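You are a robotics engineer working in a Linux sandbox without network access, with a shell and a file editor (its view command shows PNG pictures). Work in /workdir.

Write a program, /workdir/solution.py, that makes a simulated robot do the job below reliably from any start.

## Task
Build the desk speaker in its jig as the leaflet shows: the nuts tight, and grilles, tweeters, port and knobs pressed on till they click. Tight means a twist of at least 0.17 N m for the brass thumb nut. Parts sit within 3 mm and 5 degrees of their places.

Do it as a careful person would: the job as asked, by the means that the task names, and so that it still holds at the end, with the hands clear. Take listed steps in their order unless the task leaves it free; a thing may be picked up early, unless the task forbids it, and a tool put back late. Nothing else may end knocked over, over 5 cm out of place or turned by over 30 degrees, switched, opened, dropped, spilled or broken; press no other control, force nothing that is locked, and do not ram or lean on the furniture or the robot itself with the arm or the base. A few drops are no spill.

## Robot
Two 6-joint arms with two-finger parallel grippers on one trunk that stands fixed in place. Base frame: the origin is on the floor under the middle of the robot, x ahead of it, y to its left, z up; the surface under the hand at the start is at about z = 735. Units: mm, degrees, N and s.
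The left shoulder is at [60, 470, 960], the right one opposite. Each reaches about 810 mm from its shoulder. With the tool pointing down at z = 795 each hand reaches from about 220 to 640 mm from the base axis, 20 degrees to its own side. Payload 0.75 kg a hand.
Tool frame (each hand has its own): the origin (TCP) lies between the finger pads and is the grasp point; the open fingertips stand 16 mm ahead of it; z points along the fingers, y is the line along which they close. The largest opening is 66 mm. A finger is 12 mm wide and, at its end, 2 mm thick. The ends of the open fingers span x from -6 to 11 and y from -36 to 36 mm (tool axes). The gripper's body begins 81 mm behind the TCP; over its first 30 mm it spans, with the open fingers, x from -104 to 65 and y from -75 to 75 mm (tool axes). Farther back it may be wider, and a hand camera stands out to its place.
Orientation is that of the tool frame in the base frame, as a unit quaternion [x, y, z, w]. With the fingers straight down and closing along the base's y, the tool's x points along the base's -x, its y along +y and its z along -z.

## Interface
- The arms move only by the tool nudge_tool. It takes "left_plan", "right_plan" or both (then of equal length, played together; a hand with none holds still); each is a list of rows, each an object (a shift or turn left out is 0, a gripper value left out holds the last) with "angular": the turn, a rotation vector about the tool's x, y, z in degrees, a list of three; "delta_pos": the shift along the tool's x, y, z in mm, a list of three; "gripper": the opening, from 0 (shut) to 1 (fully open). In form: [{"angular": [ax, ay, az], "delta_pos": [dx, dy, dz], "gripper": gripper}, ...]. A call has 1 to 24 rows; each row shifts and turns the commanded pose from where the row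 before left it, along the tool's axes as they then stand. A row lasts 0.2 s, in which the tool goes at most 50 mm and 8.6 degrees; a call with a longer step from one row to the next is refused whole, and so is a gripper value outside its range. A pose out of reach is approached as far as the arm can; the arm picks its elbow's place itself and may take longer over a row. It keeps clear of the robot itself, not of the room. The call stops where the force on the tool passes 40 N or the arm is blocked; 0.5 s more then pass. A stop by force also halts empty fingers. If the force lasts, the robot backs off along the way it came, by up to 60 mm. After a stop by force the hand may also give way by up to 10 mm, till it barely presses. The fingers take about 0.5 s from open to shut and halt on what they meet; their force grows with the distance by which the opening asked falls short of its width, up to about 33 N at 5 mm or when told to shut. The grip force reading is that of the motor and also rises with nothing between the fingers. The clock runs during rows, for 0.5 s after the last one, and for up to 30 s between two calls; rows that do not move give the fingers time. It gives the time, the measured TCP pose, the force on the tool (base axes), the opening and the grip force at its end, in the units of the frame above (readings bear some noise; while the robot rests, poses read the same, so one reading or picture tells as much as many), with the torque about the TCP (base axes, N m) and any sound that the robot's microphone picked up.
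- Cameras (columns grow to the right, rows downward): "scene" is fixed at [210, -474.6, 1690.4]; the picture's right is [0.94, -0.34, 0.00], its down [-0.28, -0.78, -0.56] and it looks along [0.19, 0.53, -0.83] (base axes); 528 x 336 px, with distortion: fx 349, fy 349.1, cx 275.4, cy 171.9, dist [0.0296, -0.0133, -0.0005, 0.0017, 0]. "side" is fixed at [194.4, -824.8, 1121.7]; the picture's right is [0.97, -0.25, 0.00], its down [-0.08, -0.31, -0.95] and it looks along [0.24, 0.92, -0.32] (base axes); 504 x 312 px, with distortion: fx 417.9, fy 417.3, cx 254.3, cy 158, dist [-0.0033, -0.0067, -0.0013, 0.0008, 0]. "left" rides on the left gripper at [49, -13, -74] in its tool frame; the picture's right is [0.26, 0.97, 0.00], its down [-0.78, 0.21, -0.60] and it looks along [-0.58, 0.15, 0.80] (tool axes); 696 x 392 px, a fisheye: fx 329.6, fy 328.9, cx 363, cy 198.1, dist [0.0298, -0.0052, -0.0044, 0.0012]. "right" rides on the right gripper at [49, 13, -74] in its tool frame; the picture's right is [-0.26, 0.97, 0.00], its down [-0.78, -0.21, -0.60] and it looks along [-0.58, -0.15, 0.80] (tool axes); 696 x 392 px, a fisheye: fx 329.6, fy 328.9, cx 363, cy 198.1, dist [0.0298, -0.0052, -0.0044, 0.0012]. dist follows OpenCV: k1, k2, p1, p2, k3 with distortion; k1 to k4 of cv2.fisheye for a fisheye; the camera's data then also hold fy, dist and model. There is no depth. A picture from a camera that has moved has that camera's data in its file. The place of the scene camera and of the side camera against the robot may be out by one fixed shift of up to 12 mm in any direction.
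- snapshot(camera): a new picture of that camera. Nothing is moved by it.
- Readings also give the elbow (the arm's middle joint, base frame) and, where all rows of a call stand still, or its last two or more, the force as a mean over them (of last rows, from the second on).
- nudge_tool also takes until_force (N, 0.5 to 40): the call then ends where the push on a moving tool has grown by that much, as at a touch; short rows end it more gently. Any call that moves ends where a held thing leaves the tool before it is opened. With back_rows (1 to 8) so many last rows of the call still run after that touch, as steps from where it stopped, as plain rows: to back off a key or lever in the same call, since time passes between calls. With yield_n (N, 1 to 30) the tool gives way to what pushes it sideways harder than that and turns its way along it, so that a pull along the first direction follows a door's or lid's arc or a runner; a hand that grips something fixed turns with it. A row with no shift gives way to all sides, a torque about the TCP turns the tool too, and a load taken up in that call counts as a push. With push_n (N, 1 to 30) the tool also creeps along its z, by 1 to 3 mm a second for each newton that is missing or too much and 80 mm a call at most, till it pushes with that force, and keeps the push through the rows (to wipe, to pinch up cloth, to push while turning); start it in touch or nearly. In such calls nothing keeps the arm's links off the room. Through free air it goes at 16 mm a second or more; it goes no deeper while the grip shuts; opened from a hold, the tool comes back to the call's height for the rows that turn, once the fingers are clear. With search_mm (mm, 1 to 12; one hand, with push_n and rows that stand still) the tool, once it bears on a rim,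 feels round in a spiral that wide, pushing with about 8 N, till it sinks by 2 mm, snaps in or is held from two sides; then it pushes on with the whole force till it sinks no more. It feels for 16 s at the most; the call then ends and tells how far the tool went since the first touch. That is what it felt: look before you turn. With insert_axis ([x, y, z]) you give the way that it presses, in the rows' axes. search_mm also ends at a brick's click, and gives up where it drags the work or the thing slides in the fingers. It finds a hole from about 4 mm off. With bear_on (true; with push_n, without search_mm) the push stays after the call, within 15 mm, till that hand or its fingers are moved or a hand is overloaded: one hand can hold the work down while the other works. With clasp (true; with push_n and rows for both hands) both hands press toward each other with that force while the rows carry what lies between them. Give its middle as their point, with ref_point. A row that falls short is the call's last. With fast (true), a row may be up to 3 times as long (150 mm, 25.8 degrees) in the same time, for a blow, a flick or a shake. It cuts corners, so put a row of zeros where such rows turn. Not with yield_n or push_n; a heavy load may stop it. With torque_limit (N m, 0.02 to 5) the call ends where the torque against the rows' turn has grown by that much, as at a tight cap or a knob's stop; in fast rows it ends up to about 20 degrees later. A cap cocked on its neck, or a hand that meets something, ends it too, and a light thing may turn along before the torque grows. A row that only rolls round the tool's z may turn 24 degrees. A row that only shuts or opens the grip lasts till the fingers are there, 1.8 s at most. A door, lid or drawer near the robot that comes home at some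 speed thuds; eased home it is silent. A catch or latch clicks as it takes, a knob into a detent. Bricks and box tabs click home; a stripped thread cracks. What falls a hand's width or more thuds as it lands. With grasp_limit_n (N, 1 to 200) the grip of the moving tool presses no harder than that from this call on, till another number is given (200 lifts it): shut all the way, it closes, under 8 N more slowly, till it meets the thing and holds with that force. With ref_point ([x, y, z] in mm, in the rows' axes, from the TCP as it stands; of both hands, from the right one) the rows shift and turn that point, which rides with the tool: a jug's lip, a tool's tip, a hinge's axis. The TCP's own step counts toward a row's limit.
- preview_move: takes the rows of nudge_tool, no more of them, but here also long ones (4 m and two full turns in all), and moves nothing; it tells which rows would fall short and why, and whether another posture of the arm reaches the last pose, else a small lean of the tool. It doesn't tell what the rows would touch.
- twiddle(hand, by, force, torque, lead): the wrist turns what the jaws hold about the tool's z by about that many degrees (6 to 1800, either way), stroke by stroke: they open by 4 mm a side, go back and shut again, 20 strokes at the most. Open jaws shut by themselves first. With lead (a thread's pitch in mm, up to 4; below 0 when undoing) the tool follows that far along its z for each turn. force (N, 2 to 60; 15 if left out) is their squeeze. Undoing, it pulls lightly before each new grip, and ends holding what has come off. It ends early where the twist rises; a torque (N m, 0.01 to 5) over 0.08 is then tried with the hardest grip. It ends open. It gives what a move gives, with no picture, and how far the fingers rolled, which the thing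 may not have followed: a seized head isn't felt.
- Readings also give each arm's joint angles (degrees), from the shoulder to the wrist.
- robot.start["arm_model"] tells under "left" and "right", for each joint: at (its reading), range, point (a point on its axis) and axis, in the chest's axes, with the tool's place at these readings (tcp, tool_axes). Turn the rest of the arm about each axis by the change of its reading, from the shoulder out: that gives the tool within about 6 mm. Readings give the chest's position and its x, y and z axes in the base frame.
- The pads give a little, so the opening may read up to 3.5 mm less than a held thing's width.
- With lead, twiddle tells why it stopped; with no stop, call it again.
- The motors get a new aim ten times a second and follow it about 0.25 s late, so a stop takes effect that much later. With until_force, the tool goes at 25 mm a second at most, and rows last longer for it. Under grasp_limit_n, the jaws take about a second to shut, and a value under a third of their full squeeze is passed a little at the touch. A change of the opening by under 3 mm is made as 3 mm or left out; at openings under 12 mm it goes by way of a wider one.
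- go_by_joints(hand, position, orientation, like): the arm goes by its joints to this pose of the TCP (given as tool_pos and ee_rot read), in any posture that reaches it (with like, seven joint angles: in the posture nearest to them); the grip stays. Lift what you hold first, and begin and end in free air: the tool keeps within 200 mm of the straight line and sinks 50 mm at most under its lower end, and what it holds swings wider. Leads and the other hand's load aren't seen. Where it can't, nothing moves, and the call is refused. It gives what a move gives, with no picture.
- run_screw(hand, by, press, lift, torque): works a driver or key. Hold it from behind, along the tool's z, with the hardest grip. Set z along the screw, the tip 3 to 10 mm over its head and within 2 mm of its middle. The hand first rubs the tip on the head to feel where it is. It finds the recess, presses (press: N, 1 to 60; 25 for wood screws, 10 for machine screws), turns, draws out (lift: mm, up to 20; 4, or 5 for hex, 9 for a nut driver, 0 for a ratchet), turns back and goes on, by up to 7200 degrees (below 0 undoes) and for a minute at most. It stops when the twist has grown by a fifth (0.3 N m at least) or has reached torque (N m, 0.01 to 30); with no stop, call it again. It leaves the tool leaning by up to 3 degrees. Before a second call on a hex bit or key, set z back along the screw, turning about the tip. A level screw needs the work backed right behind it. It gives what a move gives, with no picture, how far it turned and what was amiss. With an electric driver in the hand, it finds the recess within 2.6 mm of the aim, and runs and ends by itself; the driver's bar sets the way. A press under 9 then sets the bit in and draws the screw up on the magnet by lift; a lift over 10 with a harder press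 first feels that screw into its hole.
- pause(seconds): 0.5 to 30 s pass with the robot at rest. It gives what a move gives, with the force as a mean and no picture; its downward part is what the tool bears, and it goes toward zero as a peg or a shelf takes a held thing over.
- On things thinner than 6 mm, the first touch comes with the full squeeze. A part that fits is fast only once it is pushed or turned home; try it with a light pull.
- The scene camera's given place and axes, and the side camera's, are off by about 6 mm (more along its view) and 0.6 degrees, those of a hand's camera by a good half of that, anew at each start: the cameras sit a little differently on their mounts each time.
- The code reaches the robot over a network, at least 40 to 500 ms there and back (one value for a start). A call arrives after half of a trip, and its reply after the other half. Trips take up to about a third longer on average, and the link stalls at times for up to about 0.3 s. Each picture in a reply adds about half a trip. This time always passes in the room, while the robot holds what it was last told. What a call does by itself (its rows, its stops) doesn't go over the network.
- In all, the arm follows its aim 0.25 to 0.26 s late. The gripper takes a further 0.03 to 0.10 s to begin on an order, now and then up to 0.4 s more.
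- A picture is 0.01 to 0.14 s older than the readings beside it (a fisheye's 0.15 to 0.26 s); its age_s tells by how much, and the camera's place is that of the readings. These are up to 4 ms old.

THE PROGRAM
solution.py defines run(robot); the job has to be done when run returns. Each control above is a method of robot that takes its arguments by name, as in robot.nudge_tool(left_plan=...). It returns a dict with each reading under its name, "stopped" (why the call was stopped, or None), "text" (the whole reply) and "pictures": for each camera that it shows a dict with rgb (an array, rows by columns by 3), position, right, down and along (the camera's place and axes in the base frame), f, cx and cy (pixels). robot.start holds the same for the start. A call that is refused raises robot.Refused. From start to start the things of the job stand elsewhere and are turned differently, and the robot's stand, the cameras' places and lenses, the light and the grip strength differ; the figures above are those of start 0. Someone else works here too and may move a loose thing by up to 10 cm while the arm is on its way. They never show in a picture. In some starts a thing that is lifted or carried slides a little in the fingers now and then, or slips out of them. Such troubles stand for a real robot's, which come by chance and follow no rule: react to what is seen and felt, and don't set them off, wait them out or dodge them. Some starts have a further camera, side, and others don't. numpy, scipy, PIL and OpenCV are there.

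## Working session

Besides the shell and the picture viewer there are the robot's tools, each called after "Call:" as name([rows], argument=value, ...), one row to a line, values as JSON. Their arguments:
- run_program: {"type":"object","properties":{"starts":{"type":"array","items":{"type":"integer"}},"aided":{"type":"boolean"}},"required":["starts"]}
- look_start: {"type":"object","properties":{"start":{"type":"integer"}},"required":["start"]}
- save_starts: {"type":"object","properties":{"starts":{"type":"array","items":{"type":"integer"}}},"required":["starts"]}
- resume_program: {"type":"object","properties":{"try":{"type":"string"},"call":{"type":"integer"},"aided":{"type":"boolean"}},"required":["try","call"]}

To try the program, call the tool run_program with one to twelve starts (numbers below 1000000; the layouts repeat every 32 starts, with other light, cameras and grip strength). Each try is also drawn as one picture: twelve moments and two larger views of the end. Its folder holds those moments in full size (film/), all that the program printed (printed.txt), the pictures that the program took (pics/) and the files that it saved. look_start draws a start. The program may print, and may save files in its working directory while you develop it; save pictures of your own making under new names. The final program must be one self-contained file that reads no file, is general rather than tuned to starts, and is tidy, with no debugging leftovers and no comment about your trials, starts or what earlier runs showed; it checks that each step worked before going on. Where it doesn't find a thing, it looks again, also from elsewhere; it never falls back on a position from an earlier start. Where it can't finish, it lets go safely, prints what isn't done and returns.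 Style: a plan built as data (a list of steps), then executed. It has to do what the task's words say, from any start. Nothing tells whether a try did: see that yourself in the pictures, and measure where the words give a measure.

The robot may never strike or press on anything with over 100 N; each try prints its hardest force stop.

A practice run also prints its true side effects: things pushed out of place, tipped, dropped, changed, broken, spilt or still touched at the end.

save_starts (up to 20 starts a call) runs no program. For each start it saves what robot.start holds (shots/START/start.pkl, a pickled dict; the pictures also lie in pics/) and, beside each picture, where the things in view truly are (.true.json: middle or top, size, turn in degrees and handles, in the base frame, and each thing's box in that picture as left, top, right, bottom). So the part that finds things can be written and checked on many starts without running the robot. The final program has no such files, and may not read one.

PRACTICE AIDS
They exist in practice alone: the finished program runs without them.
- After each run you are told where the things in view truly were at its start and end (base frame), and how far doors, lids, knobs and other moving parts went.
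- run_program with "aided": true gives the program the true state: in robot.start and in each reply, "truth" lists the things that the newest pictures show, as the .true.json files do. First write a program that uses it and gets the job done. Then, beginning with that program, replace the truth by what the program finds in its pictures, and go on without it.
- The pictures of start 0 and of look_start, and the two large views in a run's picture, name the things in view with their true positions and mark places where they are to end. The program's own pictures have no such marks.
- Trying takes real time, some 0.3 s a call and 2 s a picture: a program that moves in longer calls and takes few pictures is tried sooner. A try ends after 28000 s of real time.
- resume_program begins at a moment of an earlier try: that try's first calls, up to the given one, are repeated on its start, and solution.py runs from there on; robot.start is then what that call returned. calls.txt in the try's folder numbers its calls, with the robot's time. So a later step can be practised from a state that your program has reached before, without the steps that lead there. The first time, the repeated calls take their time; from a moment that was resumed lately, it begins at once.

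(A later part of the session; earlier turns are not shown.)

Call:
run_program(starts=[1000,1001,1002,1003,1004,1005,1006,1007,1008,1009,1010,1011])

```text
start 1000: the program ran to its end; ended at 2026 s after 962 calls; force stops 0; side effects: none; picture: runs/025_start1000/film.png
truly, at the start (base frame, mm): battery pack middle [294.0, 311.0, 744.0], turned -69.0 degrees; control amplifier middle [299.0, 56.0, 775.0], turned -80.0 degrees; ply divider middle [548.0, 285.0, 770.0], turned -90.0 degrees; damping pad middle [580.0, 479.0, 749.0], turned -86.0 degrees; ply divider middle [592.0, 285.0, 770.0], turned -90.0 degrees; damping pad middle [588.0, 402.0, 749.0], turned -89.0 degrees; front baffle middle [410.0, 358.0, 759.0], turned -90.0 degrees; full range driver middle [376.0, -166.0, 751.0], turned -18.0 degrees; full range driver middle [456.0, -466.0, 751.0], turned 104.0 degrees; brass thumb nut middle [296.0, 198.0, 741.0], turned 104.0 degrees; brass thumb nut middle [361.0, 91.0, 741.0], turned -112.0 degrees; brass thumb nut middle [437.0, -371.0, 741.0], turned 17.0 degrees; brass thumb nut middle [602.0, -79.0, 741.0], turned -61.0 degrees; driver grille middle [462.0, -266.0, 742.0], turned 90.0 degrees; driver grille middle [596.0, -348.0, 742.0], turned -151.0 degrees; small tweeter middle [328.0, -447.0, 747.0], turned -134.0 degrees
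truly, at the end (base frame, mm): battery pack middle [453.0, 30.0, 753.0], turned 90.0 degrees; control amplifier middle [510.0, 28.0, 784.0], turned -91.0 degrees; ply divider middle [479.0, -13.0, 774.0], turned 0.0 degrees; damping pad middle [480.0, -56.0, 758.0], turned 91.0 degrees; ply divider middle [479.0, 71.0, 774.0], turned 0.0 degrees; damping pad middle [479.0, 114.0, 758.0], turned -89.0 degrees; front baffle middle [479.0, 29.0, 809.0], turned -90.0 degrees; full range driver middle [461.0, 106.0, 807.0], turned 12.0 degrees; full range driver middle [461.0, -50.0, 807.0], turned -151.0 degrees; brass thumb nut middle [529.0, 149.0, 820.0], turned 38.0 degrees; brass thumb nut middle [429.0, 149.0, 820.0], turned 171.0 degrees; brass thumb nut middle [429.0, -91.0, 820.0], turned 64.0 degrees; brass thumb nut middle [529.0, -91.0, 820.0], turned -42.0 degrees; driver grille middle [461.0, 107.0, 822.0], turned 135.0 degrees; driver grille middle [461.0, -49.0, 822.0], turned -151.0 degrees; small tweeter middle [517.0, -49.0, 814.0], turned 119.0 degrees

start 1001: the program ran to its end; ended at 1856 s after 970 calls; force stops 0; side effects: none; picture: runs/025_start1001/film.png
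truly, at the start (base frame, mm): battery pack middle [320.0, 463.0, 744.0], turned -139.0 degrees; control amplifier middle [593.0, 73.0, 775.0], turned -102.0 degrees; ply divider middle [548.0, 335.0, 770.0], turned -90.0 degrees; damping pad middle [541.0, 523.0, 749.0], turned -90.0 degrees; ply divider middle [592.0, 335.0, 770.0], turned -90.0 degrees; damping pad middle [577.0, 447.0, 749.0], turned -83.0 degrees; front baffle middle [410.0, 408.0, 759.0], turned -90.0 degrees; full range driver middle [544.0, -337.0, 751.0], turned -102.0 degrees; full range driver middle [471.0, -227.0, 751.0], turned 106.0 degrees; brass thumb nut middle [353.0, 60.0, 741.0], turned -54.0 degrees; brass thumb nut middle [320.0, 166.0, 741.0], turned 4.0 degrees; brass thumb nut middle [355.0, -148.0, 741.0], turned 131.0 degrees; brass thumb nut middle [294.0, -174.0, 741.0], turned -108.0 degrees; driver grille middle [441.0, -112.0, 742.0], turned 103.0 degrees; driver grille middle [383.0, -391.0, 742.0], turned -66.0 degrees; small tweeter middle [369.0, -87.0, 747.0], turned -83.0 degrees
truly, at the end (base frame, mm): battery pack middle [454.0, 79.0, 753.0], turned -90.0 degrees; control amplifier middle [511.0, 79.0, 784.0], turned -91.0 degrees; ply divider middle [480.0, 37.0, 774.0], turned 0.0 degrees; damping pad middle [479.0, -7.0, 758.0], turned 90.0 degrees; ply divider middle [480.0, 122.0, 774.0], turned 0.0 degrees; damping pad middle [479.0, 163.0, 758.0], turned -89.0 degrees; front baffle middle [480.0, 79.0, 809.0], turned -90.0 degrees; full range driver middle [463.0, 0.0, 807.0], turned -13.0 degrees; full range driver middle [463.0, 156.0, 807.0], turned 166.0 degrees; brass thumb nut middle [430.0, 199.0, 820.0], turned -97.0 degrees; brass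 thumb nut middle [530.0, 199.0, 820.0], turned -67.0 degrees; brass thumb nut middle [430.0, -41.0, 820.0], turned 140.0 degrees; brass thumb nut middle [530.0, -41.0, 820.0], turned 168.0 degrees; driver grille middle [462.0, 157.0, 822.0], turned 117.0 degrees; driver grille middle [462.0, 1.0, 821.0], turned -152.0 degrees; small tweeter middle [518.0, 1.0, 814.0], turned -83.0 degrees

start 1002: the program ran to its end; ended at 634 s after 263 calls; force stops 0; side effects: none; picture: runs/025_start1002/film.png
truly, at the start (base frame, mm): battery pack middle [282.0, 215.0, 744.0], turned 180.0 degrees; control amplifier middle [363.0, 77.0, 775.0], turned -64.0 degrees; ply divider middle [548.0, 335.0, 770.0], turned -90.0 degrees; damping pad middle [565.0, 537.0, 749.0], turned 67.0 degrees; ply divider middle [592.0, 335.0, 770.0], turned -90.0 degrees; damping pad middle [571.0, 442.0, 749.0], turned -84.0 degrees; front baffle middle [410.0, 408.0, 759.0], turned -90.0 degrees; full range driver middle [435.0, -113.0, 751.0], turned 100.0 degrees; full range driver middle [453.0, -255.0, 751.0], turned -89.0 degrees; brass thumb nut middle [389.0, -246.0, 741.0], turned -3.0 degrees; brass thumb nut middle [288.0, -84.0, 741.0], turned -23.0 degrees; brass thumb nut middle [318.0, -151.0, 741.0], turned -160.0 degrees; brass thumb nut middle [281.0, -368.0, 741.0], turned 171.0 degrees; driver grille middle [545.0, -383.0, 742.0], turned -8.0 degrees; driver grille middle [432.0, -342.0, 742.0], turned -179.0 degrees; small tweeter middle [569.0, -242.0, 747.0], turned -80.0 degrees
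truly, at the end (base frame, mm): battery pack middle [456.0, 80.0, 753.0], turned 90.0 degrees; control amplifier middle [271.0, 119.0, 752.0], turned 156.0 degrees; ply divider middle [548.0, 335.0, 770.0], turned -90.0 degrees; damping pad middle [565.0, 537.0, 749.0], turned 67.0 degrees; ply divider middle [592.0, 335.0, 770.0], turned -90.0 degrees; damping pad middle [571.0, 442.0, 749.0], turned -84.0 degrees; front baffle middle [410.0, 408.0, 759.0], turned -90.0 degrees; full range driver middle [435.0, -113.0, 751.0], turned 100.0 degrees; full range driver middle [453.0, -255.0, 751.0], turned -89.0 degrees; brass thumb nut middle [389.0, -246.0, 741.0], turned -3.0 degrees; brass thumb nut middle [288.0, -84.0, 741.0], turned -23.0 degrees; brass thumb nut middle [318.0, -151.0, 741.0], turned -160.0 degrees; brass thumb nut middle [281.0, -368.0, 741.0], turned 171.0 degrees; driver grille middle [545.0, -383.0, 742.0], turned -8.0 degrees; driver grille middle [432.0, -342.0, 742.0], turned -179.0 degrees; small tweeter middle [569.0, -242.0, 747.0], turned -80.0 degrees
Stopped: no amplifier is to be seen. Not fitted: amplifier, divider, divider, pad, pad, baffle, nut, nut, nut, nut, driver, driver, grille, grille, port, tweeter, tweeter, knob, knob.

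start 1003: the program ran to its end; ended at 2311 s after 1014 calls; force stops 0; side effects: none; picture: runs/025_start1003/film.png
truly, at the start (base frame, mm): battery pack middle [318.0, 103.0, 744.0], turned 1.0 degrees; control amplifier middle [288.0, 13.0, 775.0], turned -175.0 degrees; ply divider middle [548.0, 335.0, 770.0], turned -90.0 degrees; damping pad middle [549.0, 531.0, 749.0], turned -177.0 degrees; ply divider middle [592.0, 335.0, 770.0], turned -90.0 degrees; damping pad middle [567.0, 442.0, 749.0], turned -96.0 degrees; front baffle middle [410.0, 408.0, 759.0], turned -90.0 degrees; full range driver middle [362.0, -205.0, 751.0], turned -64.0 degrees; full range driver middle [316.0, -114.0, 751.0], turned 24.0 degrees; brass thumb nut middle [352.0, -280.0, 741.0], turned -119.0 degrees; brass thumb nut middle [362.0, -47.0, 741.0], turned -139.0 degrees; brass thumb nut middle [391.0, -118.0, 741.0], turned -77.0 degrees; brass thumb nut middle [463.0, -307.0, 741.0], turned -134.0 degrees; driver grille middle [596.0, -364.0, 742.0], turned 27.0 degrees; driver grille middle [535.0, -265.0, 742.0], turned -176.0 degrees; small tweeter middle [595.0, 23.0, 747.0], turned 1.0 degrees
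truly, at the end (base frame, mm): battery pack middle [454.0, 80.0, 753.0], turned -90.0 degrees; control amplifier middle [511.0, 79.0, 784.0], turned -90.0 degrees; ply divider middle [479.0, 37.0, 774.0], turned 0.0 degrees; damping pad middle [480.0, 163.0, 758.0], turned 90.0 degrees; ply divider middle [480.0, 121.0, 774.0], turned 0.0 degrees; damping pad middle [478.0, -5.0, 758.0], turned 90.0 degrees; front baffle middle [480.0, 79.0, 809.0], turned -90.0 degrees; full range driver middle [462.0, 1.0, 807.0], turned 27.0 degrees; full range driver middle [462.0, 157.0, 807.0], turned 9.0 degrees; brass thumb nut middle [529.0, -41.0, 820.0], turned -24.0 degrees; brass thumb nut middle [430.0, 199.0, 820.0], turned 174.0 degrees; brass thumb nut middle [530.0, 199.0, 820.0], turned -93.0 degrees; brass thumb nut middle [429.0, -41.0, 820.0], turned -106.0 degrees; driver grille middle [462.0, 1.0, 822.0], turned 10.0 degrees; driver grille middle [462.0, 157.0, 822.0], turned -128.0 degrees; small tweeter middle [518.0, 157.0, 814.0], turned -14.0 degrees

start 1004: the program ran to its end; ended at 3211 s after 1299 calls; force stops 0; side effects: none; picture: runs/025_start1004/film.png
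truly, at the start (base frame, mm): battery pack middle [397.0, -185.0, 744.0], turned 24.0 degrees; control amplifier middle [299.0, 304.0, 775.0], turned 85.0 degrees; ply divider middle [548.0, 285.0, 770.0], turned -90.0 degrees; damping pad middle [581.0, 474.0, 749.0], turned 78.0 degrees; ply divider middle [592.0, 285.0, 770.0], turned -90.0 degrees; damping pad middle [580.0, 389.0, 749.0], turned -83.0 degrees; front baffle middle [410.0, 358.0, 759.0], turned -90.0 degrees; full range driver middle [547.0, -164.0, 751.0], turned 16.0 degrees; full range driver middle [449.0, -449.0, 751.0], turned 73.0 degrees; brass thumb nut middle [583.0, 114.0, 741.0], turned -122.0 degrees; brass thumb nut middle [290.0, -198.0, 741.0], turned -105.0 degrees; brass thumb nut middle [590.0, 56.0, 741.0], turned -76.0 degrees; brass thumb nut middle [544.0, -342.0, 741.0], turned -28.0 degrees; driver grille middle [316.0, -19.0, 742.0], turned -163.0 degrees; driver grille middle [526.0, -267.0, 742.0], turned 172.0 degrees; small tweeter middle [311.0, -308.0, 747.0], turned -104.0 degrees
truly, at the end (base frame, mm): battery pack middle [454.0, 30.0, 753.0], turned 90.0 degrees; control amplifier middle [511.0, 30.0, 784.0], turned -90.0 degrees; ply divider middle [479.0, -11.0, 774.0], turned 0.0 degrees; damping pad middle [479.0, 115.0, 758.0], turned 90.0 degrees; ply divider middle [480.0, 73.0, 774.0], turned 0.0 degrees; damping pad middle [480.0, -53.0, 758.0], turned 90.0 degrees; front baffle middle [479.0, 32.0, 809.0], turned -90.0 degrees; full range driver middle [547.0, -164.0, 751.0], turned 16.0 degrees; full range driver middle [449.0, -449.0, 751.0], turned 73.0 degrees; brass thumb nut middle [578.0, 181.0, 744.0], turned -16.0 degrees; brass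 thumb nut middle [290.0, -198.0, 741.0], turned -105.0 degrees; brass thumb nut middle [429.0, 151.0, 820.0], turned 39.0 degrees; brass thumb nut middle [544.0, -342.0, 741.0], turned -28.0 degrees; driver grille middle [316.0, -19.0, 742.0], turned -163.0 degrees; driver grille middle [526.0, -267.0, 742.0], turned 172.0 degrees; small tweeter middle [311.0, -308.0, 747.0], turned -104.0 degrees
Stopped: the nut could not be brought to its place. Not fitted: nut, nut, nut, driver, driver, grille, grille, port, tweeter, tweeter, knob, knob.

start 1005: the program ran to its end; ended at 2062 s after 1046 calls; force stops 0; side effects: none; picture: runs/025_start1005/film.png
truly, at the start (base frame, mm): battery pack middle [333.0, 344.0, 744.0], turned -6.0 degrees; control amplifier middle [388.0, 198.0, 775.0], turned 22.0 degrees; ply divider middle [598.0, 385.0, 770.0], turned -90.0 degrees; damping pad middle [622.0, 605.0, 749.0], turned 67.0 degrees; ply divider middle [642.0, 385.0, 770.0], turned -90.0 degrees; damping pad middle [631.0, 503.0, 749.0], turned -173.0 degrees; front baffle middle [460.0, 458.0, 759.0], turned -90.0 degrees; full range driver middle [491.0, -62.0, 751.0], turned 150.0 degrees; full range driver middle [515.0, -279.0, 751.0], turned -73.0 degrees; brass thumb nut middle [372.0, 28.0, 741.0], turned 82.0 degrees; brass thumb nut middle [322.0, 12.0, 741.0], turned 96.0 degrees; brass thumb nut middle [368.0, -183.0, 741.0], turned -76.0 degrees; brass thumb nut middle [567.0, -398.0, 741.0], turned -87.0 degrees; driver grille middle [590.0, -93.0, 742.0], turned -60.0 degrees; driver grille middle [593.0, -186.0, 742.0], turned -87.0 degrees; small tweeter middle [621.0, -330.0, 747.0], turned -176.0 degrees
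truly, at the end (base frame, mm): battery pack middle [504.0, 130.0, 753.0], turned 89.0 degrees; control amplifier middle [561.0, 130.0, 784.0], turned -90.0 degrees; ply divider middle [530.0, 88.0, 774.0], turned 0.0 degrees; damping pad middle [530.0, 214.0, 758.0], turned 89.0 degrees; ply divider middle [530.0, 172.0, 774.0], turned 0.0 degrees; damping pad middle [528.0, 46.0, 758.0], turned -90.0 degrees; front baffle middle [530.0, 130.0, 809.0], turned -90.0 degrees; full range driver middle [512.0, 51.0, 807.0], turned 122.0 degrees; full range driver middle [512.0, 208.0, 807.0], turned -13.0 degrees; brass thumb nut middle [480.0, 250.0, 820.0], turned 73.0 degrees; brass thumb nut middle [580.0, 250.0, 820.0], turned 41.0 degrees; brass thumb nut middle [479.0, 10.0, 820.0], turned 37.0 degrees; brass thumb nut middle [579.0, 10.0, 820.0], turned -115.0 degrees; driver grille middle [512.0, 52.0, 822.0], turned -77.0 degrees; driver grille middle [512.0, 208.0, 822.0], turned -26.0 degrees; small tweeter middle [568.0, 52.0, 814.0], turned -129.0 degrees

start 1006: the program ran to its end; ended at 2319 s after 990 calls; force stops 1, the hardest at 45 N; side effects: none; picture: runs/025_start1006/film.png
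truly, at the start (base frame, mm): battery pack middle [404.0, 293.0, 744.0], turned 171.0 degrees; control amplifier middle [360.0, 140.0, 775.0], turned 30.0 degrees; ply divider middle [548.0, 335.0, 770.0], turned -90.0 degrees; damping pad middle [573.0, 561.0, 749.0], turned 109.0 degrees; ply divider middle [592.0, 335.0, 770.0], turned -90.0 degrees; damping pad middle [547.0, 474.0, 749.0], turned -89.0 degrees; front baffle middle [410.0, 408.0, 759.0], turned -90.0 degrees; full range driver middle [380.0, -106.0, 751.0], turned 165.0 degrees; full range driver middle [298.0, -335.0, 751.0], turned -66.0 degrees; brass thumb nut middle [296.0, -85.0, 741.0], turned 126.0 degrees; brass thumb nut middle [363.0, -313.0, 741.0], turned 6.0 degrees; brass thumb nut middle [262.0, -146.0, 741.0], turned 64.0 degrees; brass thumb nut middle [296.0, 78.0, 741.0], turned -88.0 degrees; driver grille middle [529.0, -131.0, 742.0], turned -114.0 degrees; driver grille middle [563.0, -288.0, 742.0], turned -58.0 degrees; small tweeter middle [339.0, -260.0, 747.0], turned 162.0 degrees
truly, at the end (base frame, mm): battery pack middle [454.0, 79.0, 753.0], turned 90.0 degrees; control amplifier middle [512.0, 79.0, 784.0], turned -90.0 degrees; ply divider middle [481.0, 37.0, 774.0], turned 0.0 degrees; damping pad middle [480.0, 163.0, 758.0], turned 90.0 degrees; ply divider middle [480.0, 121.0, 774.0], turned 0.0 degrees; damping pad middle [481.0, -6.0, 758.0], turned 90.0 degrees; front baffle middle [481.0, 79.0, 809.0], turned -90.0 degrees; full range driver middle [463.0, 157.0, 807.0], turned 90.0 degrees; full range driver middle [463.0, 1.0, 807.0], turned 70.0 degrees; brass thumb nut middle [530.0, 199.0, 820.0], turned 67.0 degrees; brass thumb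 nut middle [530.0, -41.0, 820.0], turned -56.0 degrees; brass thumb nut middle [430.0, -41.0, 820.0], turned 86.0 degrees; brass thumb nut middle [430.0, 199.0, 820.0], turned -96.0 degrees; driver grille middle [463.0, 157.0, 822.0], turned -117.0 degrees; driver grille middle [463.0, 1.0, 822.0], turned -87.0 degrees; small tweeter middle [519.0, 157.0, 814.0], turned -92.0 degrees

start 1007: the program ran to its end; ended at 586 s after 279 calls; force stops 0; side effects: none; picture: runs/025_start1007/film.png
truly, at the start (base frame, mm): battery pack middle [591.0, 143.0, 744.0], turned 95.0 degrees; control amplifier middle [359.0, 175.0, 775.0], turned -23.0 degrees; ply divider middle [548.0, 335.0, 770.0], turned -90.0 degrees; damping pad middle [578.0, 543.0, 749.0], turned -92.0 degrees; ply divider middle [592.0, 335.0, 770.0], turned -90.0 degrees; damping pad middle [565.0, 438.0, 749.0], turned -88.0 degrees; front baffle middle [410.0, 408.0, 759.0], turned -90.0 degrees; full range driver middle [299.0, -199.0, 751.0], turned 114.0 degrees; full range driver middle [461.0, -228.0, 751.0], turned -55.0 degrees; brass thumb nut middle [323.0, 28.0, 741.0], turned -56.0 degrees; brass thumb nut middle [285.0, 97.0, 741.0], turned 37.0 degrees; brass thumb nut middle [373.0, -24.0, 741.0], turned 136.0 degrees; brass thumb nut middle [311.0, -391.0, 741.0], turned -127.0 degrees; driver grille middle [561.0, -255.0, 742.0], turned 1.0 degrees; driver grille middle [509.0, -380.0, 742.0], turned -158.0 degrees; small tweeter middle [290.0, -335.0, 747.0], turned 29.0 degrees
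truly, at the end (base frame, mm): battery pack middle [616.0, 232.0, 746.0], turned -48.0 degrees; control amplifier middle [360.0, 174.0, 775.0], turned -23.0 degrees; ply divider middle [548.0, 335.0, 770.0], turned -90.0 degrees; damping pad middle [578.0, 543.0, 749.0], turned -92.0 degrees; ply divider middle [592.0, 355.0, 770.0], turned -90.0 degrees; damping pad middle [565.0, 438.0, 749.0], turned -88.0 degrees; front baffle middle [410.0, 408.0, 759.0], turned -90.0 degrees; full range driver middle [299.0, -199.0, 751.0], turned 114.0 degrees; full range driver middle [461.0, -228.0, 751.0], turned -55.0 degrees; brass thumb nut middle [323.0, 28.0, 741.0], turned -56.0 degrees; brass thumb nut middle [285.0, 97.0, 741.0], turned 37.0 degrees; brass thumb nut middle [373.0, -24.0, 741.0], turned 136.0 degrees; brass thumb nut middle [311.0, -391.0, 741.0], turned -127.0 degrees; driver grille middle [561.0, -255.0, 742.0], turned 1.0 degrees; driver grille middle [509.0, -380.0, 742.0], turned -158.0 degrees; small tweeter middle [290.0, -335.0, 747.0], turned 29.0 degrees
Stopped: no battery is to be seen. Not fitted: battery, amplifier, divider, divider, pad, pad, baffle, nut, nut, nut, nut, driver, driver, grille, grille, port, tweeter, tweeter, knob, knob.

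start 1008: the program ran to its end; ended at 1745 s after 909 calls; force stops 0; side effects: none; picture: runs/025_start1008/film.png
truly, at the start (base frame, mm): battery pack middle [357.0, 44.0, 744.0], turned -6.0 degrees; control amplifier middle [336.0, -33.0, 775.0], turned 164.0 degrees; ply divider middle [548.0, 185.0, 770.0], turned -90.0 degrees; damping pad middle [544.0, 387.0, 749.0], turned -104.0 degrees; ply divider middle [592.0, 185.0, 770.0], turned -90.0 degrees; damping pad middle [545.0, 297.0, 749.0], turned -84.0 degrees; front baffle middle [410.0, 258.0, 759.0], turned -90.0 degrees; full range driver middle [586.0, -457.0, 751.0], turned -72.0 degrees; full range driver middle [374.0, -366.0, 751.0], turned 37.0 degrees; brass thumb nut middle [353.0, -125.0, 741.0], turned 148.0 degrees; brass thumb nut middle [495.0, -268.0, 741.0], turned -100.0 degrees; brass thumb nut middle [515.0, -418.0, 741.0], turned 60.0 degrees; brass thumb nut middle [451.0, -381.0, 741.0], turned 143.0 degrees; driver grille middle [328.0, -512.0, 742.0], turned 7.0 degrees; driver grille middle [583.0, -536.0, 742.0], turned 2.0 degrees; small tweeter middle [349.0, -263.0, 747.0], turned 156.0 degrees
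truly, at the end (base frame, mm): battery pack middle [453.0, -70.0, 753.0], turned 90.0 degrees; control amplifier middle [510.0, -72.0, 784.0], turned -91.0 degrees; ply divider middle [479.0, -113.0, 774.0], turned 0.0 degrees; damping pad middle [480.0, 13.0, 758.0], turned -90.0 degrees; ply divider middle [479.0, -29.0, 774.0], turned 0.0 degrees; damping pad middle [478.0, -155.0, 758.0], turned 90.0 degrees; front baffle middle [480.0, -72.0, 809.0], turned -90.0 degrees; full range driver middle [462.0, 6.0, 807.0], turned 47.0 degrees; full range driver middle [461.0, -150.0, 807.0], turned 66.0 degrees; brass thumb nut middle [429.0, 49.0, 820.0], turned 127.0 degrees; brass thumb nut middle [529.0, 49.0, 820.0], turned 137.0 degrees; brass thumb nut middle [429.0, -191.0, 820.0], turned 129.0 degrees; brass thumb nut middle [529.0, -191.0, 820.0], turned -130.0 degrees; driver grille middle [462.0, -150.0, 822.0], turned 63.0 degrees; driver grille middle [462.0, 6.0, 822.0], turned 17.0 degrees; small tweeter middle [518.0, 6.0, 814.0], turned -112.0 degrees

start 1009: the program ran to its end; ended at 2386 s after 1186 calls; force stops 0; side effects: none; picture: runs/025_start1009/film.png
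truly, at the start (base frame, mm): battery pack middle [400.0, -66.0, 744.0], turned -128.0 degrees; control amplifier middle [410.0, 107.0, 775.0], turned -109.0 degrees; ply divider middle [598.0, 285.0, 770.0], turned -90.0 degrees; damping pad middle [590.0, 490.0, 749.0], turned -97.0 degrees; ply divider middle [642.0, 285.0, 770.0], turned -90.0 degrees; damping pad middle [615.0, 393.0, 749.0], turned -98.0 degrees; front baffle middle [460.0, 358.0, 759.0], turned -90.0 degrees; full range driver middle [465.0, -294.0, 751.0], turned -9.0 degrees; full range driver middle [405.0, -454.0, 751.0], turned 156.0 degrees; brass thumb nut middle [535.0, 209.0, 741.0], turned 70.0 degrees; brass thumb nut middle [636.0, -310.0, 741.0], turned -134.0 degrees; brass thumb nut middle [584.0, -437.0, 741.0], turned 47.0 degrees; brass thumb nut middle [542.0, -375.0, 741.0], turned 153.0 degrees; driver grille middle [624.0, -226.0, 742.0], turned 30.0 degrees; driver grille middle [364.0, -283.0, 742.0], turned 95.0 degrees; small tweeter middle [658.0, -83.0, 747.0], turned 12.0 degrees
truly, at the end (base frame, mm): battery pack middle [502.0, 29.0, 753.0], turned -90.0 degrees; control amplifier middle [560.0, 29.0, 784.0], turned -91.0 degrees; ply divider middle [529.0, -13.0, 774.0], turned 0.0 degrees; damping pad middle [530.0, 115.0, 758.0], turned -90.0 degrees; ply divider middle [529.0, 72.0, 774.0], turned 0.0 degrees; damping pad middle [527.0, -56.0, 758.0], turned 90.0 degrees; front baffle middle [529.0, 30.0, 809.0], turned -90.0 degrees; full range driver middle [511.0, 107.0, 807.0], turned 34.0 degrees; full range driver middle [511.0, -48.0, 807.0], turned -74.0 degrees; brass thumb nut middle [579.0, -91.0, 820.0], turned 154.0 degrees; brass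 thumb nut middle [479.0, -91.0, 820.0], turned -92.0 degrees; brass thumb nut middle [579.0, 149.0, 820.0], turned 36.0 degrees; brass thumb nut middle [479.0, 149.0, 820.0], turned 165.0 degrees; driver grille middle [510.0, -48.0, 822.0], turned 45.0 degrees; driver grille middle [511.0, 108.0, 822.0], turned 145.0 degrees; small tweeter middle [566.0, -48.0, 814.0], turned -2.0 degrees

start 1010: the program ran to its end; ended at 2232 s after 1075 calls; force stops 0; side effects: none; picture: runs/025_start1010/film.png
truly, at the start (base frame, mm): battery pack middle [299.0, 113.0, 744.0], turned 156.0 degrees; control amplifier middle [360.0, -70.0, 775.0], turned 92.0 degrees; ply divider middle [548.0, 235.0, 770.0], turned -90.0 degrees; damping pad middle [549.0, 451.0, 749.0], turned -117.0 degrees; ply divider middle [592.0, 235.0, 770.0], turned -90.0 degrees; damping pad middle [536.0, 362.0, 749.0], turned -85.0 degrees; front baffle middle [410.0, 308.0, 759.0], turned -90.0 degrees; full range driver middle [301.0, -267.0, 751.0], turned 174.0 degrees; full range driver middle [523.0, -368.0, 751.0], turned 120.0 degrees; brass thumb nut middle [374.0, -243.0, 741.0], turned -89.0 degrees; brass thumb nut middle [395.0, -342.0, 741.0], turned -175.0 degrees; brass thumb nut middle [377.0, -174.0, 741.0], turned -68.0 degrees; brass thumb nut middle [274.0, -60.0, 741.0], turned 149.0 degrees; driver grille middle [552.0, -225.0, 742.0], turned -120.0 degrees; driver grille middle [448.0, -252.0, 742.0], turned 97.0 degrees; small tweeter middle [285.0, 0.0, 747.0], turned 139.0 degrees
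truly, at the end (base frame, mm): battery pack middle [454.0, -20.0, 753.0], turned -90.0 degrees; control amplifier middle [511.0, -20.0, 784.0], turned -89.0 degrees; ply divider middle [480.0, 21.0, 774.0], turned 0.0 degrees; damping pad middle [480.0, 64.0, 758.0], turned -90.0 degrees; ply divider middle [480.0, -63.0, 774.0], turned 0.0 degrees; damping pad middle [481.0, -104.0, 758.0], turned -89.0 degrees; front baffle middle [481.0, -21.0, 809.0], turned -90.0 degrees; full range driver middle [462.0, -99.0, 807.0], turned 173.0 degrees; full range driver middle [463.0, 57.0, 807.0], turned 104.0 degrees; brass thumb nut middle [531.0, 99.0, 820.0], turned -144.0 degrees; brass thumb nut middle [429.0, -140.0, 820.0], turned -128.0 degrees; brass thumb nut middle [529.0, -141.0, 820.0], turned 36.0 degrees; brass thumb nut middle [431.0, 100.0, 820.0], turned 85.0 degrees; driver grille middle [463.0, 57.0, 822.0], turned -151.0 degrees; driver grille middle [462.0, -99.0, 822.0], turned 118.0 degrees; small tweeter middle [519.0, 57.0, 814.0], turned -131.0 degrees

start 1011: the program ran to its end; ended at 2244 s after 1110 calls; force stops 1, the hardest at 44 N; side effects: none; picture: runs/025_start1011/film.png
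truly, at the start (base frame, mm): battery pack middle [368.0, 321.0, 744.0], turned 76.0 degrees; control amplifier middle [390.0, 156.0, 775.0], turned -137.0 degrees; ply divider middle [598.0, 335.0, 770.0], turned -90.0 degrees; damping pad middle [609.0, 529.0, 749.0], turned -64.0 degrees; ply divider middle [642.0, 335.0, 770.0], turned -90.0 degrees; damping pad middle [610.0, 448.0, 749.0], turned -86.0 degrees; front baffle middle [460.0, 408.0, 759.0], turned -90.0 degrees; full range driver middle [470.0, -132.0, 751.0], turned -134.0 degrees; full range driver middle [355.0, -93.0, 751.0], turned 163.0 degrees; brass thumb nut middle [550.0, -189.0, 741.0], turned -91.0 degrees; brass thumb nut middle [380.0, -184.0, 741.0], turned -104.0 degrees; brass thumb nut middle [554.0, -341.0, 741.0], turned -87.0 degrees; driver grille middle [660.0, -394.0, 742.0], turned -77.0 degrees; driver grille middle [544.0, -253.0, 742.0], turned -77.0 degrees; small tweeter middle [448.0, -274.0, 747.0], turned -78.0 degrees; small tweeter middle [344.0, -265.0, 747.0], turned -7.0 degrees
truly, at the end (base frame, mm): battery pack middle [502.0, 79.0, 753.0], turned -90.0 degrees; control amplifier middle [560.0, 79.0, 784.0], turned -90.0 degrees; ply divider middle [529.0, 37.0, 774.0], turned 0.0 degrees; damping pad middle [529.0, 164.0, 758.0], turned -90.0 degrees; ply divider middle [529.0, 121.0, 774.0], turned 0.0 degrees; damping pad middle [531.0, -6.0, 758.0], turned 90.0 degrees; front baffle middle [530.0, 80.0, 809.0], turned -90.0 degrees; full range driver middle [512.0, 1.0, 807.0], turned 166.0 degrees; full range driver middle [512.0, 157.0, 807.0], turned -166.0 degrees; brass thumb nut middle [579.0, 199.0, 820.0], turned -120.0 degrees; brass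 thumb nut middle [479.0, -41.0, 820.0], turned -6.0 degrees; brass thumb nut middle [479.0, 199.0, 820.0], turned 68.0 degrees; brass thumb nut middle [579.0, -41.0, 820.0], turned 21.0 degrees; driver grille middle [512.0, 2.0, 822.0], turned -92.0 degrees; driver grille middle [512.0, 158.0, 822.0], turned -16.0 degrees; small tweeter middle [568.0, 158.0, 814.0], turned -18.0 degrees
```

```bash
cd /workdir/runs; for s in 1002 1004 1007; do echo == $s; cat 025_start$s/printed.txt | tail -5; ls 025_start$s; ls 025_start$s/pics | wc -l; done; grep -c . 025_start1004/calls.txt; head -5 025_start1004/calls.txt
```

```text
== 1002
Stopped: no amplifier is to be seen. Not fitted: amplifier, divider, divider, pad, pad, baffle, nut, nut, nut, nut, driver, driver, grille, grille, port, tweeter, tweeter, knob, knob.
calls.txt
film
film.png
pics
printed.txt
solution.py
128
== 1004
Stopped: the nut could not be brought to its place. Not fitted: nut, nut, nut, driver, driver, grille, grille, port, tweeter, tweeter, knob, knob.
calls.txt
film
film.png
pics
printed.txt
solution.py
680
== 1007
Stopped: no battery is to be seen. Not fitted: battery, amplifier, divider, divider, pad, pad, baffle, nut, nut, nut, nut, driver, driver, grille, grille, port, tweeter, tweeter, knob, knob.
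calls.txt
film
film.png
pics
printed.txt
solution.py
166
1299
1 0.8 s go_by_joints
2 1.7 s go_by_joints
3 5.0 s nudge_tool
4 5.1 s snapshot
5 5.3 s snapshot
```

View /workdir/runs/025_start1002/film.png

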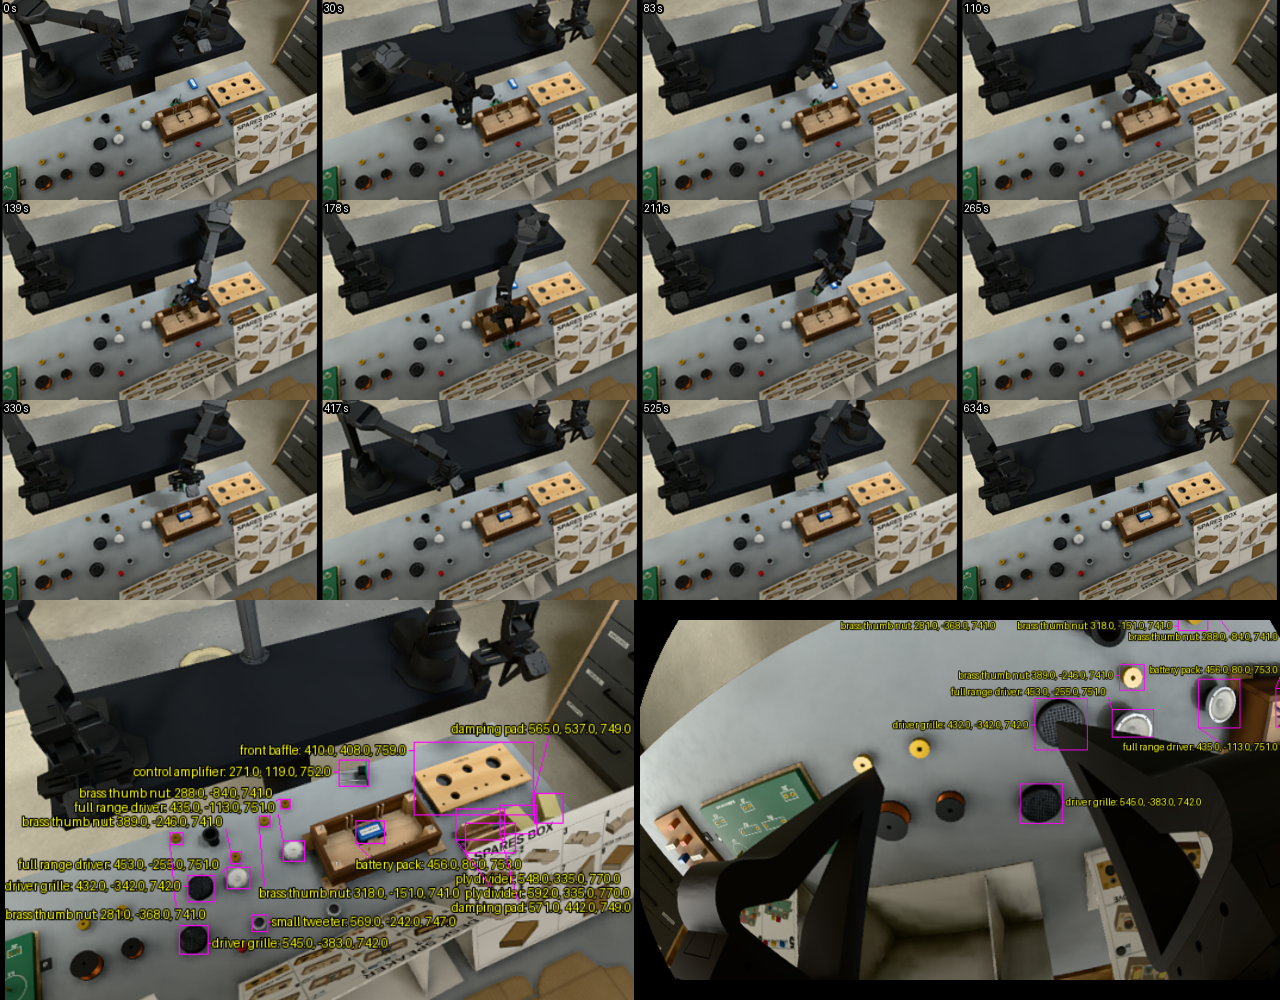

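View /workdir/runs/025_start1007/film.png

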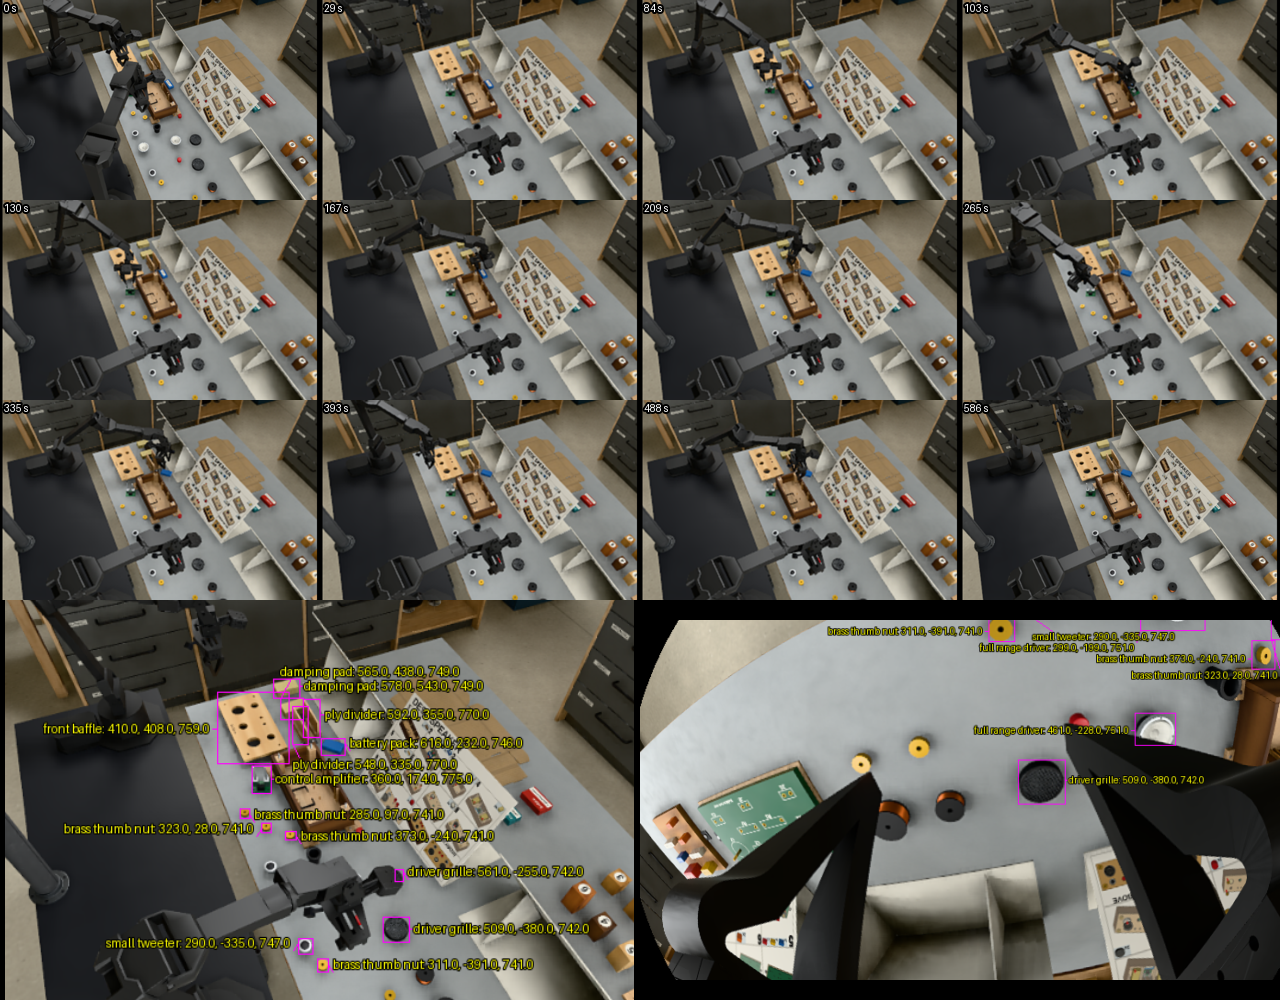

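View /workdir/runs/025_start1004/film.png

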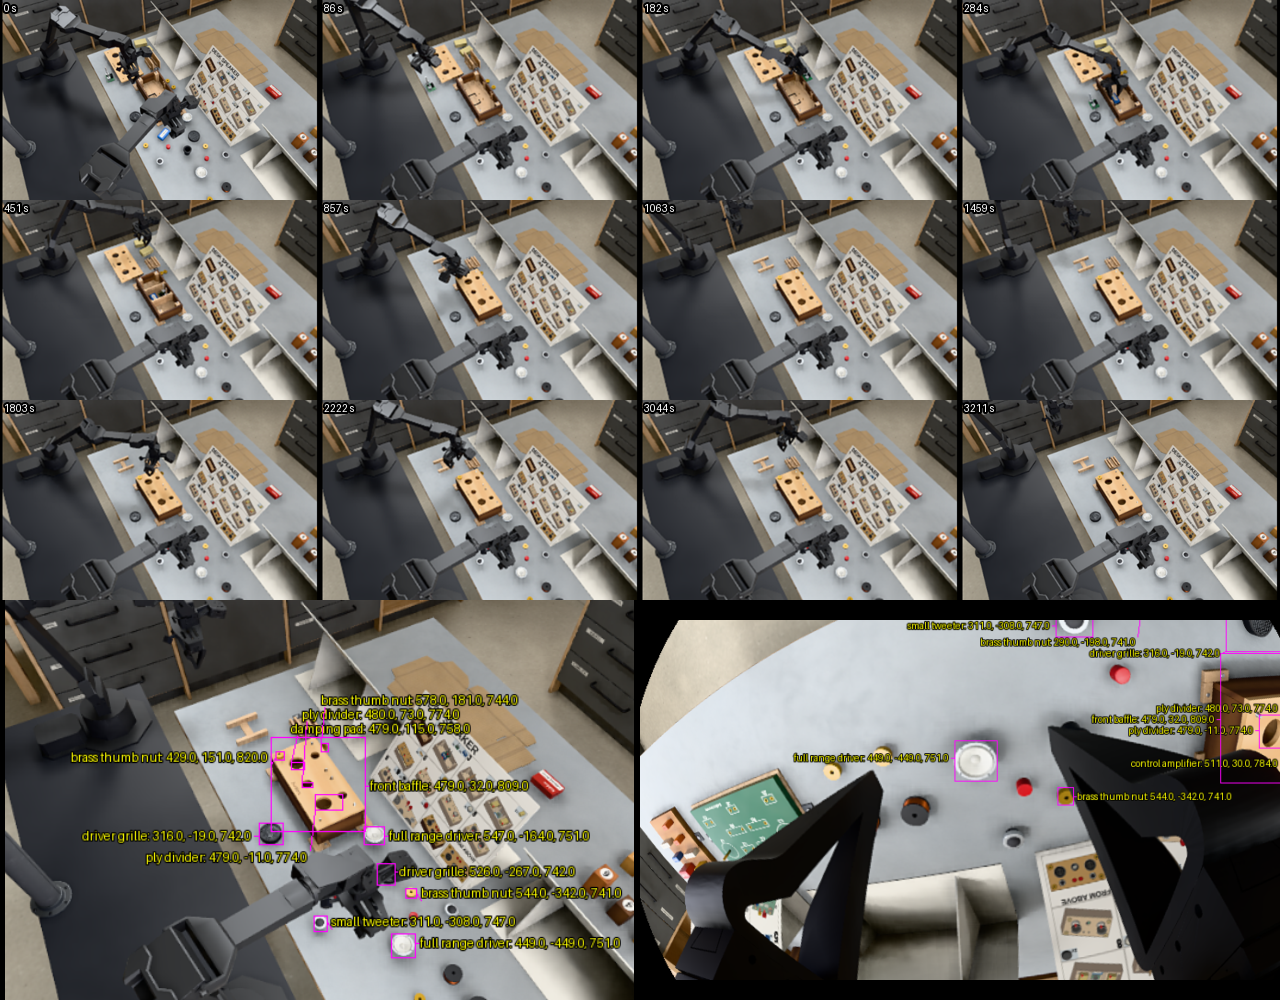

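```bash
cd /workdir/runs; for s in 1000 1001 1002 1003 1004 1005 1006 1007 1008 1009 1010 1011; do echo == $s; grep -v -E '^[0-9]+ [0-9.]+ s (nudge_tool|snapshot|go_by_joints|pause|twiddle|preview_move)$' 025_start$s/calls.txt | grep -v -i 'grown by' | cut -c1-170 | awk '{k=$0; sub(/^[0-9]+ [0-9.]+ s /,"",k); gsub(/[0-9.]+/,"#",k); c[k]++; if(c[k]<=1) f[k]=$1} END{for(k in c) print c[k], f[k], k}' | sort -k2 -n | head -12; done; ls 025_start1002/pics | head -4; wc -l ../src/*
```

```text
== 1000
== 1001
== 1002
== 1003
== 1004
== 1005
== 1006
== 1007
== 1008
== 1009
== 1010
== 1011
000_left.json
000_left.png
000_right.json
000_right.png
   103 ../src/a_base.py
   198 ../src/b_shape.py
   161 ../src/c_view.py
   231 ../src/d_models.py
   161 ../src/e_kin.py
   115 ../src/f_find.py
   270 ../src/g_arms.py
   250 ../src/h_bench.py
   211 ../src/i_plan.py
   103 ../src/i_sweep.py
   256 ../src/j_move.py
   241 ../src/k_hand.py
   439 ../src/l_work.py
    44 ../src/m_run.py
  2783 total
```

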